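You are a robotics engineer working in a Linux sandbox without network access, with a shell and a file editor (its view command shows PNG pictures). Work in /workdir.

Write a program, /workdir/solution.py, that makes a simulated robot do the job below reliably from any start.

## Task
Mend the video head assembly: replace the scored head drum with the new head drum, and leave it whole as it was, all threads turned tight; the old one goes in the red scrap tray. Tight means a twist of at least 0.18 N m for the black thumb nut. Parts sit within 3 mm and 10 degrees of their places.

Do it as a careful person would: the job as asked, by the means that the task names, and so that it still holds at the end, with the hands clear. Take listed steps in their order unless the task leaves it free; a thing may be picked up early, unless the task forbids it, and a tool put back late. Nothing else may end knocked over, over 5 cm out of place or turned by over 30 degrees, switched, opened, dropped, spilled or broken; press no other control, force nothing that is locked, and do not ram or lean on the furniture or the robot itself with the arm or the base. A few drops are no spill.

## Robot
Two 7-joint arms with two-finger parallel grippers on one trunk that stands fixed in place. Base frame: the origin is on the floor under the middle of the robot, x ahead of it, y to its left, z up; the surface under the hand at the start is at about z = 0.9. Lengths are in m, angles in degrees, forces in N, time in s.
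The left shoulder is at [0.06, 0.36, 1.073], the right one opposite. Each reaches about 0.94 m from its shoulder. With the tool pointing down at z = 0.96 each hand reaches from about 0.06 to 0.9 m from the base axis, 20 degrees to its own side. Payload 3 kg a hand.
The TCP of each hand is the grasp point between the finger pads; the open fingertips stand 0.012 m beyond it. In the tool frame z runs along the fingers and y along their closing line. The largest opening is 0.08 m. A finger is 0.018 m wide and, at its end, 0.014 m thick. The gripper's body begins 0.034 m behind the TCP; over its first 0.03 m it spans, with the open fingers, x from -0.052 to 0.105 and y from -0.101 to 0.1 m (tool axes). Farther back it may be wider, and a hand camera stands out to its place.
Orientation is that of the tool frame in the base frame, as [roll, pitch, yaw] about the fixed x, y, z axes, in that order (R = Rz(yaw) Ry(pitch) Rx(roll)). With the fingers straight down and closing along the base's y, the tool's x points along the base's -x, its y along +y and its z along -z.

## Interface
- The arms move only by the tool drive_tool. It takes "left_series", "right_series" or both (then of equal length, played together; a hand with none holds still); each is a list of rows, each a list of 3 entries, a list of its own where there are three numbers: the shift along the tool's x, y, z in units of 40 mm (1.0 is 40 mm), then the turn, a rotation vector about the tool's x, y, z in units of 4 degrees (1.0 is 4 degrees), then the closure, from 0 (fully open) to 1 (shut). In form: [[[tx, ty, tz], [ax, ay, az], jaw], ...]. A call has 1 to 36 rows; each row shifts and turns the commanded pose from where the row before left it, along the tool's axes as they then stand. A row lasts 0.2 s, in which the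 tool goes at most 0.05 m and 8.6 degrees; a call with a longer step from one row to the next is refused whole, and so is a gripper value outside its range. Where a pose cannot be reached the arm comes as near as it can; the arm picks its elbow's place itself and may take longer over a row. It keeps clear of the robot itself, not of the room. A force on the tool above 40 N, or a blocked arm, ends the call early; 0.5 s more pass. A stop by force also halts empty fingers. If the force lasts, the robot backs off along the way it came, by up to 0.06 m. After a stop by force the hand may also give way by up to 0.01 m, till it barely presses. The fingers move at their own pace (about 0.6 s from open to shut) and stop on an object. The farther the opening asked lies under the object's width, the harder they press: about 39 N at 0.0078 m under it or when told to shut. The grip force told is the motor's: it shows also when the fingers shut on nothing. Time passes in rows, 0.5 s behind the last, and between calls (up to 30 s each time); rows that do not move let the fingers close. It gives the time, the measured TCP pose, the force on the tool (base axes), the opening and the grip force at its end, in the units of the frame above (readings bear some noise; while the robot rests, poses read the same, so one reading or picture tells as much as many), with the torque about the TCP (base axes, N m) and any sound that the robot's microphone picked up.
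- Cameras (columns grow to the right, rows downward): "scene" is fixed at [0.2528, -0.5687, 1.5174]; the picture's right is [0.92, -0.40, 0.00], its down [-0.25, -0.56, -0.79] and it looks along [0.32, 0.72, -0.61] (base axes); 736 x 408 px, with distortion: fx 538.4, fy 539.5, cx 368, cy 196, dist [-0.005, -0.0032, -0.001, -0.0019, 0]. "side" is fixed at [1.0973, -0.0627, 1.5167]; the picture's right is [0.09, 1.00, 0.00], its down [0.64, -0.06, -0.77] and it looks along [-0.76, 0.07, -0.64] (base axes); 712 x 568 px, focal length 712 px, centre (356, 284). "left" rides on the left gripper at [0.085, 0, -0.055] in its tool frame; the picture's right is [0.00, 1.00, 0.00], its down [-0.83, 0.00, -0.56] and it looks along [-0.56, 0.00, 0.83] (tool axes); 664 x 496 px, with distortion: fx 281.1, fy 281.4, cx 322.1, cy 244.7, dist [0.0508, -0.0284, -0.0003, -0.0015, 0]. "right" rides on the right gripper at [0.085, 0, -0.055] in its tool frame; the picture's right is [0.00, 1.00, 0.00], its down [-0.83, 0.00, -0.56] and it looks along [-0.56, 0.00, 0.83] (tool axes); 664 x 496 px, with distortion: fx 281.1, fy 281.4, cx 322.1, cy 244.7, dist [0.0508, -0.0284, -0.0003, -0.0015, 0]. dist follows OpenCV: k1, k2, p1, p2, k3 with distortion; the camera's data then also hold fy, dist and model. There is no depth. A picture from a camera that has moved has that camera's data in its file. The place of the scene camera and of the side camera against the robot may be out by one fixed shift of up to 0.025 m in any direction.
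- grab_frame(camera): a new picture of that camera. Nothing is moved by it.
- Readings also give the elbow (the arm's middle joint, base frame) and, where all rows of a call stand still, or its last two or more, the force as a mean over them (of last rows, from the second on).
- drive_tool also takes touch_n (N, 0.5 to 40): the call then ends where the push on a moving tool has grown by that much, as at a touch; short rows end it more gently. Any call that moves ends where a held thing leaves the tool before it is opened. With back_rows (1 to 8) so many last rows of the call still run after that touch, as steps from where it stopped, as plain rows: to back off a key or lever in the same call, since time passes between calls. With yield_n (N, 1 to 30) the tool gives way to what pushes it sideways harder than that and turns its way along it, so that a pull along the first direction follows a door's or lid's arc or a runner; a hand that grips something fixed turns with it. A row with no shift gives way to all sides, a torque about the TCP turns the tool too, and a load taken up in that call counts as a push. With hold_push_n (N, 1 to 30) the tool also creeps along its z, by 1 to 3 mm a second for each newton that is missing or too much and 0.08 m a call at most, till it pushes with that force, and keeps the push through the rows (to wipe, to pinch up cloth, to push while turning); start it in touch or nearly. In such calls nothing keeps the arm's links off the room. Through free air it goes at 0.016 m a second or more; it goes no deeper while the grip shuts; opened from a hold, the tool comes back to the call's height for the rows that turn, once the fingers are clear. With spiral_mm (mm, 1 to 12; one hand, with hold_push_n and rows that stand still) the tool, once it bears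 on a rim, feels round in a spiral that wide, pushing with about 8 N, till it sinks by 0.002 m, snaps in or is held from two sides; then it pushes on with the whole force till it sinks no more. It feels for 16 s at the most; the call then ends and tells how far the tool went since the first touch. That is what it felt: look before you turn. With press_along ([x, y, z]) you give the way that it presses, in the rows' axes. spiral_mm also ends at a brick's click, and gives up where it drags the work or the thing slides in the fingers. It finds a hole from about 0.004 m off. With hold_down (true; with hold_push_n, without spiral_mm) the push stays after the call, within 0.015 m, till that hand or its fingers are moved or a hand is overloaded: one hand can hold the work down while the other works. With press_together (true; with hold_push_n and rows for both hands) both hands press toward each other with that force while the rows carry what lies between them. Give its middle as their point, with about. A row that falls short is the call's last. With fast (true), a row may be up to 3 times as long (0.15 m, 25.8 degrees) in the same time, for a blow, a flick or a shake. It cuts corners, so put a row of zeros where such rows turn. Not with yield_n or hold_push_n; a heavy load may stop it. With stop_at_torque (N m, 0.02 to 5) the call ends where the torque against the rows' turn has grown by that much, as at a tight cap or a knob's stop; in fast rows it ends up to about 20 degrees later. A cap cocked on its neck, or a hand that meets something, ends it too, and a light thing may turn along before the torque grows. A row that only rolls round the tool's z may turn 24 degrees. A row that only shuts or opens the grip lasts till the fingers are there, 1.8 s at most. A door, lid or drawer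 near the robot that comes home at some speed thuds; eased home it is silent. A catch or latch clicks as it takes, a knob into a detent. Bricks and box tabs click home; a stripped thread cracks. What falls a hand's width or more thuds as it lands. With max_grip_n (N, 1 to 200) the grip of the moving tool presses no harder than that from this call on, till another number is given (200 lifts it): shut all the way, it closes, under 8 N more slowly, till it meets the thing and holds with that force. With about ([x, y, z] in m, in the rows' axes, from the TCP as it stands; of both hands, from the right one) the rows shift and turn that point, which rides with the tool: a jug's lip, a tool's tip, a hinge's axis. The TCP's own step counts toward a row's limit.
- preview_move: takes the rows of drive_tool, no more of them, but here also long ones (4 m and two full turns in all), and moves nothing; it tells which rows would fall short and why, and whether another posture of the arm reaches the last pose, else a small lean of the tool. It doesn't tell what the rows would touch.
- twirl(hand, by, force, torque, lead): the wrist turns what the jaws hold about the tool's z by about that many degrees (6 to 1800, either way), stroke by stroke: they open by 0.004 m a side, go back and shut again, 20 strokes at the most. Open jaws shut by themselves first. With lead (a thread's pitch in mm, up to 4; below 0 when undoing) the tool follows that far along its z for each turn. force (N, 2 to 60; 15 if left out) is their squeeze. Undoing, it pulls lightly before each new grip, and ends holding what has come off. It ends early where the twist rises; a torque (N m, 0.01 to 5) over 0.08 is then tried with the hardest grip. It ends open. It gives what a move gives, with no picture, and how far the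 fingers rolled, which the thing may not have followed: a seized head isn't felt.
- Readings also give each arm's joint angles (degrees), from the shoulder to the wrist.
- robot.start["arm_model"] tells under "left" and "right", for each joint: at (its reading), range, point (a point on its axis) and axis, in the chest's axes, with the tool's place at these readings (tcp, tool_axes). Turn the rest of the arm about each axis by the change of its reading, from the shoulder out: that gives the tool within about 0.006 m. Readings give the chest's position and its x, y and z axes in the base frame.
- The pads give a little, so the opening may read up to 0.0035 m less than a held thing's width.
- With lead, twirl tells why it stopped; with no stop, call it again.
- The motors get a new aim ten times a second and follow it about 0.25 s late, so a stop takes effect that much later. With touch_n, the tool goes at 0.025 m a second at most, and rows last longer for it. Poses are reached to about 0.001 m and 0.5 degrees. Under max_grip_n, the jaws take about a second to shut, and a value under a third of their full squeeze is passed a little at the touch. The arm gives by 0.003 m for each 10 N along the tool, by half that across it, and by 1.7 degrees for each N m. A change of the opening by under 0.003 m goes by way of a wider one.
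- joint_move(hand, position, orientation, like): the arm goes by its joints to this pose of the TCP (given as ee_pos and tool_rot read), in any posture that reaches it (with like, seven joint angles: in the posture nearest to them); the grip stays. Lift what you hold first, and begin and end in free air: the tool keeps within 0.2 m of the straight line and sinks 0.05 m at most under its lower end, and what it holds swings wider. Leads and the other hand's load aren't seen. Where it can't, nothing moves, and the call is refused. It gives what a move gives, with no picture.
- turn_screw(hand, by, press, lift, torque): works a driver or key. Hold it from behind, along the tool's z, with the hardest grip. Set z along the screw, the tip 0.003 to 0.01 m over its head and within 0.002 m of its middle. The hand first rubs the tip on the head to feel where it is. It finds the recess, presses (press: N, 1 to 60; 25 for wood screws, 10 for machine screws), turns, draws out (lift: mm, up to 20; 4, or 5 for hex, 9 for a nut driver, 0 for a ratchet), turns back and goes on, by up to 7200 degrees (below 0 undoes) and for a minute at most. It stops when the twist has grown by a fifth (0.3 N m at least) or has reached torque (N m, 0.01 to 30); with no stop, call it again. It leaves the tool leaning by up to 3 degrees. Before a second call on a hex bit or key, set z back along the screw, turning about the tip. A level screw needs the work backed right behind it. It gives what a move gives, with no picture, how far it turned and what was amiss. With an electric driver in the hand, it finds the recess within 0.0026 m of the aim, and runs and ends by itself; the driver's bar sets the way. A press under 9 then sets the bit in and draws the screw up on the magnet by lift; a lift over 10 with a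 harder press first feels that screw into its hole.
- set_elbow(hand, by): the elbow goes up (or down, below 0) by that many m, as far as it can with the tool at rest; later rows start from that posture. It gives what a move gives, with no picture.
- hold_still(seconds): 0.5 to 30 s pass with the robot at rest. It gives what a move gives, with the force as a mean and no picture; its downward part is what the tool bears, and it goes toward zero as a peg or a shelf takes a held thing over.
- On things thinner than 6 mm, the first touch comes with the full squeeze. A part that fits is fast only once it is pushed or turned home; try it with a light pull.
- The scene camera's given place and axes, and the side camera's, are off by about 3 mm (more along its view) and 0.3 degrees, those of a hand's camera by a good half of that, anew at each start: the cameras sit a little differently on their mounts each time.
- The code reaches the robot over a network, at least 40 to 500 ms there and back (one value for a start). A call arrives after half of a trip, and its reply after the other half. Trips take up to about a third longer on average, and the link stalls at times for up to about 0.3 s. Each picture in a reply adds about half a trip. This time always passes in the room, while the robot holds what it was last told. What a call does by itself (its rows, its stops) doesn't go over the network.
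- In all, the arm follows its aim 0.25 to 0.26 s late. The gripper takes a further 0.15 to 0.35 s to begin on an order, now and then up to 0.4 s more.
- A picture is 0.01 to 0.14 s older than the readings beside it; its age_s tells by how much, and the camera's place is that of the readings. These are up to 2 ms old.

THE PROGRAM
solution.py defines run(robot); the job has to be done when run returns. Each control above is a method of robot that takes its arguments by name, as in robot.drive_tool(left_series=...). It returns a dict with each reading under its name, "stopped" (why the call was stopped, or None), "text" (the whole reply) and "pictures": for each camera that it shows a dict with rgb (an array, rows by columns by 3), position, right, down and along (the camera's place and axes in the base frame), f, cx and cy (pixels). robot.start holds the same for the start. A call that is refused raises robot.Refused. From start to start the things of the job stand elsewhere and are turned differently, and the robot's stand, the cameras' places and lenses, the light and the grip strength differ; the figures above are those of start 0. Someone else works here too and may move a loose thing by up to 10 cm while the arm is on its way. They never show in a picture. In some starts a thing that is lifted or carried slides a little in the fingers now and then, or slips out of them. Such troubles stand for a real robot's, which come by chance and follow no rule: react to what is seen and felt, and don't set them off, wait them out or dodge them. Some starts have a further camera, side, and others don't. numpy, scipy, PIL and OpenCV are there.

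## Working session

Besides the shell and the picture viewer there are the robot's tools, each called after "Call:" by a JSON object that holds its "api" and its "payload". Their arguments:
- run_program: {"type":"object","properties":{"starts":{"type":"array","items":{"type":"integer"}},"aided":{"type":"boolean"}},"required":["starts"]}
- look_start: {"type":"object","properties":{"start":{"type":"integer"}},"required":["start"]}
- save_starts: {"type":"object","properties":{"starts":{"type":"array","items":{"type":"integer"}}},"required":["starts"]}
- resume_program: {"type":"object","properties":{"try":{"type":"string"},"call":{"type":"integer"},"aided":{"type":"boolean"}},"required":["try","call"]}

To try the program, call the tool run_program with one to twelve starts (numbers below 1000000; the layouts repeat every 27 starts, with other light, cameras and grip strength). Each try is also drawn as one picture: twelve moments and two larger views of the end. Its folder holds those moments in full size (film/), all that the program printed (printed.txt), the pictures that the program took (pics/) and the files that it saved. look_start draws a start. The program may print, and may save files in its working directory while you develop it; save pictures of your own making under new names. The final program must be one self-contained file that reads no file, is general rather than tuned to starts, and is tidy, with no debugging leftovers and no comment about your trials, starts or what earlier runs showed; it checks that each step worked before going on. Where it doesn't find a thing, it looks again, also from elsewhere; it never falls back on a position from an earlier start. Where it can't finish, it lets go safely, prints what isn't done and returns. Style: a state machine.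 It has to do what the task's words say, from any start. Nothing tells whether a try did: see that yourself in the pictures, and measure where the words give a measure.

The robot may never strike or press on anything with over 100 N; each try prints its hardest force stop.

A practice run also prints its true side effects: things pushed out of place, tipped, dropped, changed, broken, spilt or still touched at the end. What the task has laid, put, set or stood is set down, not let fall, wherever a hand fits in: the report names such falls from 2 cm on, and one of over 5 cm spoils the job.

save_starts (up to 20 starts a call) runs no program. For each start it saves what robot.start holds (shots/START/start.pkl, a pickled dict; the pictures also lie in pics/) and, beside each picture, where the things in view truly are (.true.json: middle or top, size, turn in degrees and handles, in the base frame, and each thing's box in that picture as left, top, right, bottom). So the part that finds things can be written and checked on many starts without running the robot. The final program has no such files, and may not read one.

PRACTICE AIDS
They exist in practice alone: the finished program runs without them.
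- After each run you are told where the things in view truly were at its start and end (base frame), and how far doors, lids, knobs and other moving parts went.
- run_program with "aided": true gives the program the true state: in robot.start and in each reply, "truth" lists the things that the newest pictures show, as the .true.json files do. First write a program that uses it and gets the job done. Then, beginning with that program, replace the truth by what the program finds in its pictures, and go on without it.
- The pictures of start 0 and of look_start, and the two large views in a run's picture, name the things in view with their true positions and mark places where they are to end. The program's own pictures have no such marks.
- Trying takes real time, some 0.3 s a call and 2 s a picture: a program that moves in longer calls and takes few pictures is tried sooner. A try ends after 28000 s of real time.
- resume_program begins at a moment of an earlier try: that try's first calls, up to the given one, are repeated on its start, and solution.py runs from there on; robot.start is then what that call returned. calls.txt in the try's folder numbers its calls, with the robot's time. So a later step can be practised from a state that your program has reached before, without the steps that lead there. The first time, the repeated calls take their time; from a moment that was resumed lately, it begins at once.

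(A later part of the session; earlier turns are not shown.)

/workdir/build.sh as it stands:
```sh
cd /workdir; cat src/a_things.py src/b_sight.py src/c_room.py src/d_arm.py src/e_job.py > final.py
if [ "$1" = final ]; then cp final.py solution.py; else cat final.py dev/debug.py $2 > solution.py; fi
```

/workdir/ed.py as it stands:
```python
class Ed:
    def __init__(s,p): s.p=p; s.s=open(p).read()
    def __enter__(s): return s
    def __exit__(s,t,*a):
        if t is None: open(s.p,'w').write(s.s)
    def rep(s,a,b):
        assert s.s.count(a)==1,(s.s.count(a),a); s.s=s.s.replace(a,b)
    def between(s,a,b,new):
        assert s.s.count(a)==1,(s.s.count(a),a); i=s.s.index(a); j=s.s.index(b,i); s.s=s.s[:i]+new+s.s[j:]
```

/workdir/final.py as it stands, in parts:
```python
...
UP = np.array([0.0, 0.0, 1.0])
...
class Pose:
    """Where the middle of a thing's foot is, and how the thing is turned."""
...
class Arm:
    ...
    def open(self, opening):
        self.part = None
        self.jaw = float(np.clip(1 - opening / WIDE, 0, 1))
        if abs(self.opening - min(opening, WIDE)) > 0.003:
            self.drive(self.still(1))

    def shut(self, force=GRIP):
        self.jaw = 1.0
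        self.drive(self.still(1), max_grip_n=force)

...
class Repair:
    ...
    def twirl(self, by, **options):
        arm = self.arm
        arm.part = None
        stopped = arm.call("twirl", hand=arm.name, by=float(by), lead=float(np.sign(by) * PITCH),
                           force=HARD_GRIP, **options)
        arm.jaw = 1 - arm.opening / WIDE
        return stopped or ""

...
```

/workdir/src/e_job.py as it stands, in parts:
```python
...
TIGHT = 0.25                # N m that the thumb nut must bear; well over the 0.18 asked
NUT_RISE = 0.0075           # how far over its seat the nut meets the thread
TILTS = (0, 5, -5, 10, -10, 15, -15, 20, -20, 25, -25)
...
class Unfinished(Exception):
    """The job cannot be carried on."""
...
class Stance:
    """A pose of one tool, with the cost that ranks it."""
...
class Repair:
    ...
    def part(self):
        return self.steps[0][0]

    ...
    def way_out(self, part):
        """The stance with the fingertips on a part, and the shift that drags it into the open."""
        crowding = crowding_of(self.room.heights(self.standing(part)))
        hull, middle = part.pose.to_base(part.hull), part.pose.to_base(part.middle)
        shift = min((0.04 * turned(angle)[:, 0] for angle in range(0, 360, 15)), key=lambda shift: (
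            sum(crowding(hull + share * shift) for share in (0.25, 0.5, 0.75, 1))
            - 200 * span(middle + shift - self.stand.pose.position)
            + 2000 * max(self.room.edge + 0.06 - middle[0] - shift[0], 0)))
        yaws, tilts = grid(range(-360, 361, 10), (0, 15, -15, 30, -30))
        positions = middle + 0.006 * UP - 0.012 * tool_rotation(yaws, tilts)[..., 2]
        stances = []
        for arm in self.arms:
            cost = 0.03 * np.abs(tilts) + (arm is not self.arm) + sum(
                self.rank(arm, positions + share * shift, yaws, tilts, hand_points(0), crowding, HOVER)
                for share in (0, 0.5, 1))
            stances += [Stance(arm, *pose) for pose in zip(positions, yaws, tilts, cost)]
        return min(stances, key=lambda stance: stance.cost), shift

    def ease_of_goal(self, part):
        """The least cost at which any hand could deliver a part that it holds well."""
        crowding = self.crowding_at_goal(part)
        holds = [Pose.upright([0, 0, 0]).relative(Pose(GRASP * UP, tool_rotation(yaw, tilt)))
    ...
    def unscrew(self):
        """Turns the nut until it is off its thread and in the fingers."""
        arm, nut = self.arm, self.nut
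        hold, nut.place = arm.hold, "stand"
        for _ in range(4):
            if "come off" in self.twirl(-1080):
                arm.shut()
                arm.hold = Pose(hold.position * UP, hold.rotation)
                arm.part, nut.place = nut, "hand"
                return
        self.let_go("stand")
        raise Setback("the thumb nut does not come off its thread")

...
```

```bash
cd /workdir; cat > solution.py <<'EOF'
import numpy as np
def show(r,tag):
    ex=[l[:60] for l in r['text'].split('\n') if l and not l.startswith(('left_','right_','time_s','chest','left joints allow','right joints allow','stops so far','truth'))]
    print(tag,r['time_s'],r['right_ee_pos'],r['right_tool_rot'][2],'F',r['right_wrist_force'],'T',r['right_ft_torque'][2],r['right_gripper_width'],r['right_joint angles'][6],ex)
    return r
def truth(robot):
    r=robot.grab_frame(camera='right')
    print('   ',[(x['name'][-5:],x['centre'],x['yaw'],x['tilt']) for x in r['truth'] if any(k in x['name'] for k in ('nut','stand'))])
def run(robot):
    show(robot.start,'start'); truth(robot)
    if robot.start['right_gripper_width']<0.03: return
    Q=lambda rows,**o: robot.drive_tool(right_series=rows,**o)
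    D=lambda tag,rows,**o: show(Q(rows,**o),tag)
    S=[[0,0,0],[0,0,0],1]
    Q([[[0,0,0],[0,0,5],0.5]]*4)
    Q([S],max_grip_n=50)
    for k in range(6): D('undo',[[[0,0,0],[0,0,-1],1]]+[S]*2)
    truth(robot)
    D('pull',[[[0,0,-0.05],[0,0,0],1]]*3,touch_n=8); truth(robot)
EOF
```

```text
(no output)
```

Call:
{"api": "resume_program", "payload": {"try": "026_start0", "call": 62, "aided": true}}

```text
start 0: the program ran to its end; ended at 336 s after 12 calls; force stops 0; side effects: vd nut is still touched; picture: runs/030_start0/film.png
truly, at the start (base frame, m): video head stand middle [0.6, -0.017, 0.946], turned -115.0 degrees; new head drum middle [0.555, 0.146, 0.908], turned -53.0 degrees; brass flywheel disc middle [0.599, -0.02, 0.972], turned -115.0 degrees; black thumb nut middle [0.599, -0.02, 0.985], turned -115.0 degrees; orange brush arm middle [0.611, 0.006, 0.991], turned -115.0 degrees; scored head drum middle [0.599, -0.02, 0.958], turned -115.0 degrees; red scrap tray top [0.657, -0.21, 0.904], turned -96.0 degrees; red scrap tray middle [0.657, -0.21, 0.912], turned -96.0 degrees; rechargeable cell middle [0.813, 0.19, 0.93], turned -90.0 degrees; rechargeable cell middle [0.813, 0.24, 0.93], turned -90.0 degrees; rechargeable cell middle [0.813, 0.29, 0.93], turned -90.0 degrees; rechargeable cell middle [0.847, 0.24, 0.93], turned -90.0 degrees; cell tester test key middle [0.817, 0.09, 0.921], slid to -0.0 (shut 0.0, open 0.002); lens cloth middle [0.623, -0.372, 0.9]; cell block middle [0.83, 0.24, 0.912], turned -90.0 degrees; rechargeable cell middle [0.847, 0.29, 0.93], turned -90.0 degrees
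truly, at the end (base frame, m): video head stand middle [0.6, -0.017, 0.946], turned -115.0 degrees; new head drum middle [0.555, 0.146, 0.908], turned -53.0 degrees; brass flywheel disc middle [0.599, -0.02, 0.972], turned -115.0 degrees; black thumb nut middle [0.599, -0.02, 0.992], turned -102.0 degrees; orange brush arm middle [0.529, -0.206, 0.91], turned -145.0 degrees; scored head drum middle [0.599, -0.02, 0.958], turned -115.0 degrees; red scrap tray top [0.657, -0.21, 0.904], turned -96.0 degrees; red scrap tray middle [0.657, -0.21, 0.912], turned -96.0 degrees; lens cap middle [0.85, -0.07, 0.984], turned 0.0 degrees; cell tester test key middle [0.817, 0.09, 0.921], slid to -0.0 (shut 0.0, open 0.002); camera lens middle [0.85, -0.07, 0.937], turned 0.0 degrees; polarising filter middle [0.82, -0.18, 0.903], turned 0.0 degrees; cell tester middle [0.85, 0.09, 0.918], turned -90.0 degrees; rechargeable cell middle [0.813, 0.19, 0.93], turned -90.0 degrees; rechargeable cell middle [0.813, 0.24, 0.93], turned -90.0 degrees; media drawer middle [0.679, 0.23, 0.775], slid to 0.0 (shut 0.0, open 0.36)
truly, parts that move: cell tester test key slides from 0 (shut) to 2 (open) mm: -0 at the start, -0 to -0 on the way, -0 at the end; media drawer slides from 0 (shut) to 360 (open) mm: 0 at the start, 0 to 0 on the way, 0 at the end
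start 322.5 [0.5992, -0.0206, 1.0024] -59.5 F [-0.7, -1.1, 0.5] T -0.03 0.039 -81.3 ['fingers rolled: -546.0', 'strokes: 6', 'stopped: it turns too hard, or the strokes slip, at about 0.']
    [('stand', [0.6, -0.017, 0.946], -115.0, 0), ('b nut', [0.599, -0.02, 0.992], -106.0, 0)]
undo 327.3 [0.5991, -0.0198, 1.0024] -135.6 F [1.3, 3.0, -0.4] T -0.1 0.0245 -8.0 []
undo 328.5 [0.5988, -0.02, 1.0023] -132.1 F [2.8, -0.8, -0.3] T -0.28 0.0245 -11.3 []
undo 329.8 [0.5988, -0.02, 1.0023] -128.4 F [0.2, -1.0, 1.7] T -0.51 0.0245 -14.8 []
undo 331.1 [0.5987, -0.0201, 1.0022] -124.4 F [-1.6, -0.3, 0.4] T -0.34 0.0252 -18.6 []
undo 332.3 [0.599, -0.0196, 1.0022] -120.3 F [-1.2, 1.5, 0.1] T -0.36 0.025 -22.7 []
undo 333.6 [0.5988, -0.0199, 1.0022] -116.1 F [0.3, 1.0, 0.2] T -0.21 0.025 -26.9 []
    [('stand', [0.6, -0.017, 0.946], -115.0, 0), ('b nut', [0.599, -0.02, 0.992], -103.0, 0)]
pull 335.2 [0.5988, -0.0201, 1.0022] -115.7 F [0.0, -0.1, -0.2] T 0.01 0.025 -27.3 ['stopped in row 3 (right hand): the force on the tool changed']
    [('stand', [0.6, -0.017, 0.946], -115.0, 0), ('b nut', [0.599, -0.02, 0.993], -102.0, 0)]
```

```bash
cd /workdir; cat > exp_head.py <<'EOF'
import numpy as np
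def show(r,tag):
    ex=[l[:90] for l in r['text'].split('\n') if l and not l.startswith(('left_','right_','time_s','chest','left joints allow','right joints allow','stops so far','truth'))]
    print(tag,r['right_ee_pos'],r['right_tool_rot'][2],'F',r['right_wrist_force'],'T',r['right_ft_torque'][2],r['right_gripper_width'],ex)
    return r
def truth(robot):
    r=robot.grab_frame(camera='right')
    print('   ',[(x['name'][-5:],x['centre'],x['yaw'],x['tilt']) for x in r['truth'] if any(k in x['name'] for k in ('nut','stand'))])
def run(robot):
    show(robot.start,'start'); truth(robot)
    if robot.start['right_gripper_width']<0.03: return
    Q=lambda rows,**o: robot.drive_tool(right_series=rows,**o)
    D=lambda tag,rows,**o: show(Q(rows,**o),tag)
    S=[[0,0,0],[0,0,0],1]
EOF
cat exp_head.py - > solution.py <<'EOF'
    Q([S],max_grip_n=50)
    for k in range(3): D('in',[[[0,0,0],[0,0,1],1]]+[S]*2)
    D('in',[[[0,0,0.00125/18/0.04],[0,0,5],1]]*4+[S]*2,stop_at_torque=0.2)
    truth(robot)
    for k in range(5): D('undo',[[[0,0,-0.00125/18/0.04],[0,0,-5],1]]*2+[S]*2,stop_at_torque=0.2)
    truth(robot)
    D('pull',[[[0,0,-0.05],[0,0,0],1]]*3,touch_n=8); truth(robot)
EOF
```

```text
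(no output)
```

Call:
{"api": "resume_program", "payload": {"try": "026_start0", "call": 62, "aided": true}}

```text
start 0: the program ran to its end; ended at 339 s after 15 calls; force stops 0; side effects: vd nut is still touched; picture: runs/031_start0/film.png
truly, at the start (base frame, m): video head stand middle [0.6, -0.017, 0.946], turned -115.0 degrees; new head drum middle [0.555, 0.146, 0.908], turned -53.0 degrees; brass flywheel disc middle [0.599, -0.02, 0.972], turned -115.0 degrees; black thumb nut middle [0.599, -0.02, 0.985], turned -115.0 degrees; orange brush arm middle [0.611, 0.006, 0.991], turned -115.0 degrees; scored head drum middle [0.599, -0.02, 0.958], turned -115.0 degrees; red scrap tray top [0.657, -0.21, 0.904], turned -96.0 degrees; red scrap tray middle [0.657, -0.21, 0.912], turned -96.0 degrees; rechargeable cell middle [0.813, 0.19, 0.93], turned -90.0 degrees; rechargeable cell middle [0.813, 0.24, 0.93], turned -90.0 degrees; rechargeable cell middle [0.813, 0.29, 0.93], turned -90.0 degrees; rechargeable cell middle [0.847, 0.24, 0.93], turned -90.0 degrees; cell tester test key middle [0.817, 0.09, 0.921], slid to -0.0 (shut 0.0, open 0.002); lens cloth middle [0.623, -0.372, 0.9]; cell block middle [0.83, 0.24, 0.912], turned -90.0 degrees; rechargeable cell middle [0.847, 0.29, 0.93], turned -90.0 degrees
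truly, at the end (base frame, m): video head stand middle [0.6, -0.017, 0.946], turned -115.0 degrees; new head drum middle [0.555, 0.146, 0.908], turned -53.0 degrees; brass flywheel disc middle [0.599, -0.02, 0.972], turned -115.0 degrees; black thumb nut middle [0.599, -0.021, 0.999], turned 2.0 degrees; orange brush arm middle [0.529, -0.206, 0.91], turned -145.0 degrees; scored head drum middle [0.599, -0.02, 0.958], turned -115.0 degrees; red scrap tray top [0.657, -0.21, 0.904], turned -96.0 degrees; red scrap tray middle [0.657, -0.21, 0.912], turned -96.0 degrees; lens cap middle [0.85, -0.07, 0.984], turned 0.0 degrees; cell tester test key middle [0.817, 0.09, 0.921], slid to -0.0 (shut 0.0, open 0.002); camera lens middle [0.85, -0.07, 0.937], turned 0.0 degrees; polarising filter middle [0.82, -0.18, 0.903], turned 0.0 degrees; cell tester middle [0.85, 0.09, 0.918], turned -90.0 degrees; rechargeable cell middle [0.813, 0.19, 0.93], turned -90.0 degrees; rechargeable cell middle [0.813, 0.24, 0.93], turned -90.0 degrees; media drawer middle [0.679, 0.23, 0.775], slid to 0.0 (shut 0.0, open 0.36)
truly, parts that move: cell tester test key slides from 0 (shut) to 2 (open) mm: -0 at the start, -0 to -0 on the way, -0 at the end; media drawer slides from 0 (shut) to 360 (open) mm: 0 at the start, 0 to 0 on the way, 0 at the end
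start [0.5992, -0.0206, 1.0024] -59.5 F [-0.7, -1.1, 0.5] T -0.03 0.039 ['fingers rolled: -546.0', 'strokes: 6', 'stopped: it turns too hard, or the strokes slip, at about 0.54 N m']
    [('stand', [0.6, -0.017, 0.946], -115.0, 0), ('b nut', [0.599, -0.02, 0.992], -106.0, 0)]
in [0.5991, -0.0206, 1.0023] -63.6 F [-0.3, -0.6, -0.2] T -0.02 0.0248 []
in [0.5991, -0.0206, 1.0023] -67.6 F [-0.6, 0.1, -0.2] T 0.01 0.0248 []
in [0.5991, -0.0206, 1.0023] -71.4 F [-0.3, -1.5, -0.2] T -0.03 0.0248 []
in [0.5983, -0.0205, 1.0019] -151.9 F [-2.1, 1.2, 0.6] T 0.01 0.0248 []
    [('stand', [0.6, -0.017, 0.946], -115.0, 0), ('b nut', [0.599, -0.02, 0.992], 162.0, 0)]
undo [0.5985, -0.0207, 1.002] -111.7 F [-1.7, -2.9, 0.8] T 0.05 0.0248 []
undo [0.5988, -0.0207, 1.0022] -71.7 F [-4.9, -2.6, 0.0] T 0.01 0.0248 []
undo [0.5992, -0.0207, 1.0025] -31.4 F [-1.2, 1.3, -0.1] T -0.04 0.0248 []
undo [0.5996, -0.0202, 1.0026] 8.3 F [0.2, -0.5, 0.3] T -0.01 0.0248 []
undo [0.5993, -0.0202, 1.0027] 48.5 F [0.8, -0.8, 0.3] T -0.03 0.0248 []
    [('stand', [0.6, -0.017, 0.946], -115.0, 0), ('b nut', [0.599, -0.02, 0.993], 2.0, 2)]
pull [0.5987, -0.0213, 1.0088] 48.5 F [-0.1, 0.6, -0.6] T 0.01 0.0248 []
    [('stand', [0.6, -0.017, 0.946], -115.0, 0), ('b nut', [0.599, -0.021, 0.999], 2.0, 2)]
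```

```bash
cd /workdir; cat exp_head.py - > solution.py <<'EOF'
    for k in range(3):
        show(robot.twirl(hand='right',by=-1080.0,lead=-1.25,force=50,torque=0.15),'undo'); truth(robot)
    show(robot.twirl(hand='right',by=135.0,lead=1.25,force=50,torque=0.15),'in'); truth(robot)
    show(robot.twirl(hand='right',by=-1080.0,lead=-1.25,force=50,torque=0.15),'undo'); truth(robot)
EOF
```

```text
(no output)
```

Call:
{"api": "resume_program", "payload": {"try": "026_start0", "call": 62, "aided": true}}

```text
start 0: the program ran to its end; ended at 379 s after 11 calls; force stops 0; side effects: vd nut is still touched; picture: runs/032_start0/film.png
truly, at the start (base frame, m): video head stand middle [0.6, -0.017, 0.946], turned -115.0 degrees; new head drum middle [0.555, 0.146, 0.908], turned -53.0 degrees; brass flywheel disc middle [0.599, -0.02, 0.972], turned -115.0 degrees; black thumb nut middle [0.599, -0.02, 0.985], turned -115.0 degrees; orange brush arm middle [0.611, 0.006, 0.991], turned -115.0 degrees; scored head drum middle [0.599, -0.02, 0.958], turned -115.0 degrees; red scrap tray top [0.657, -0.21, 0.904], turned -96.0 degrees; red scrap tray middle [0.657, -0.21, 0.912], turned -96.0 degrees; rechargeable cell middle [0.813, 0.19, 0.93], turned -90.0 degrees; rechargeable cell middle [0.813, 0.24, 0.93], turned -90.0 degrees; rechargeable cell middle [0.813, 0.29, 0.93], turned -90.0 degrees; rechargeable cell middle [0.847, 0.24, 0.93], turned -90.0 degrees; cell tester test key middle [0.817, 0.09, 0.921], slid to -0.0 (shut 0.0, open 0.002); lens cloth middle [0.623, -0.372, 0.9]; cell block middle [0.83, 0.24, 0.912], turned -90.0 degrees; rechargeable cell middle [0.847, 0.29, 0.93], turned -90.0 degrees
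truly, at the end (base frame, m): video head stand middle [0.6, -0.017, 0.946], turned -115.0 degrees; new head drum middle [0.555, 0.146, 0.908], turned -53.0 degrees; brass flywheel disc middle [0.599, -0.02, 0.972], turned -115.0 degrees; black thumb nut middle [0.599, -0.02, 0.997], turned 0.0 degrees; orange brush arm middle [0.529, -0.206, 0.91], turned -145.0 degrees; scored head drum middle [0.599, -0.02, 0.958], turned -115.0 degrees; red scrap tray top [0.657, -0.21, 0.904], turned -96.0 degrees; red scrap tray middle [0.657, -0.21, 0.912], turned -96.0 degrees; lens cap middle [0.85, -0.07, 0.984], turned 0.0 degrees; cell tester test key middle [0.817, 0.09, 0.921], slid to -0.0 (shut 0.0, open 0.002); camera lens middle [0.85, -0.07, 0.937], turned 0.0 degrees; polarising filter middle [0.82, -0.18, 0.903], turned 0.0 degrees; cell tester middle [0.85, 0.09, 0.918], turned -90.0 degrees; rechargeable cell middle [0.813, 0.19, 0.93], turned -90.0 degrees; rechargeable cell middle [0.813, 0.24, 0.93], turned -90.0 degrees; media drawer middle [0.679, 0.23, 0.775], slid to 0.0 (shut 0.0, open 0.36)
truly, parts that move: cell tester test key slides from 0 (shut) to 2 (open) mm: -0 at the start, -0 to -0 on the way, -0 at the end; media drawer slides from 0 (shut) to 360 (open) mm: 0 at the start, 0 to 0 on the way, 0 at the end
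start [0.5992, -0.0206, 1.0024] -59.5 F [-0.7, -1.1, 0.5] T -0.03 0.039 ['fingers rolled: -546.0', 'strokes: 6', 'stopped: it turns too hard, or the strokes slip, at about 0.54 N m']
    [('stand', [0.6, -0.017, 0.946], -115.0, 0), ('b nut', [0.599, -0.02, 0.992], -106.0, 0)]
undo [0.5995, -0.0207, 1.0024] -44.9 F [-1.0, 0.0, 0.1] T 0.02 0.0394 ['fingers rolled: -9.0', 'strokes: 2', 'stopped: the twist at the wrist rose to the torque asked for']
    [('stand', [0.6, -0.017, 0.946], -115.0, 0), ('b nut', [0.599, -0.02, 0.992], -105.0, 0)]
undo [0.5997, -0.0207, 1.0024] -38.8 F [-0.2, 0.2, 0.5] T -0.01 0.0385 ['fingers rolled: -2.0', 'strokes: 2', 'stopped: the twist at the wrist rose to the torque asked for']
    [('stand', [0.6, -0.017, 0.946], -115.0, 0), ('b nut', [0.599, -0.02, 0.992], -106.0, 0)]
undo [0.5994, -0.0204, 1.0025] -29.5 F [0.4, 0.2, -0.3] T -0.02 0.039 ['fingers rolled: -2.0', 'strokes: 2', 'stopped: the twist at the wrist rose to the torque asked for']
    [('stand', [0.6, -0.017, 0.946], -115.0, 0), ('b nut', [0.599, -0.02, 0.992], -105.0, 0)]
in [0.5981, -0.0203, 1.002] -164.9 F [-0.1, 0.5, 0.6] T -0.01 0.039 ['fingers rolled: 135.0', 'strokes: 2']
    [('stand', [0.6, -0.017, 0.946], -115.0, 0), ('b nut', [0.599, -0.02, 0.992], 119.0, 0)]
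undo [0.5987, -0.0201, 1.007] 75.4 F [-1.1, -0.1, -1.4] T 0.03 0.0248 ['fingers rolled: -240.0', 'strokes: 2', 'stopped: it has come off its thread and is still held']
    [('stand', [0.6, -0.017, 0.946], -115.0, 0), ('b nut', [0.599, -0.021, 0.997], 0.0, 2)]
```

```bash
cd /workdir; python3 - <<'EOF'
from ed import Ed
with Ed('src/e_job.py') as e:
    e.rep('''        """Turns the nut until it is off its thread and in the fingers."""
        arm, nut = self.arm, self.nut
        hold, nut.place = arm.hold, "stand"
        for _ in range(4):
            if "come off" in self.twirl(-1080):
                arm.shut()
                arm.hold = Pose(hold.position * UP, hold.rotation)
                arm.part, nut.place = nut, "hand"
                return
''','''        """Turns the nut until it is off its thread and in the fingers. Once loosened it is not
        forced: where it binds, it is first turned back in a little."""
        arm, nut = self.arm, self.nut
        hold, nut.place = arm.hold, "stand"
        for call in range(7):
            stopped = self.twirl(-1080, torque=BINDING) if call else self.twirl(-540)
            if "come off" in stopped:
                arm.shut()
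                arm.hold = Pose(hold.position * UP, hold.rotation)
                arm.part, nut.place = nut, "hand"
                return
            if stopped:
                self.twirl(135, torque=BINDING)
''')
    e.rep('''NUT_RISE = 0.0075 ''','''BINDING = 0.15              # N m at which the loose nut counts as binding
NUT_RISE = 0.0075 ''')
    e.rep('''            stances += [Stance(arm, *pose) for pose in zip(positions, yaws, tilts, cost)]
        return min(stances, key=lambda stance: stance.cost), shift
''','''            stances += [Stance(arm, *pose) for pose in zip(positions, yaws, tilts, cost)]
        best = min(stances, key=lambda stance: stance.cost)
        if not np.isfinite(best.cost):
            raise Unfinished(f"the {part.name} is out of reach")
        return best, shift
''')
EOF
sh build.sh debug dev/x_drop2.py; python3 -c "import ast;ast.parse(open('solution.py').read())"
```

```text
(no output)
```

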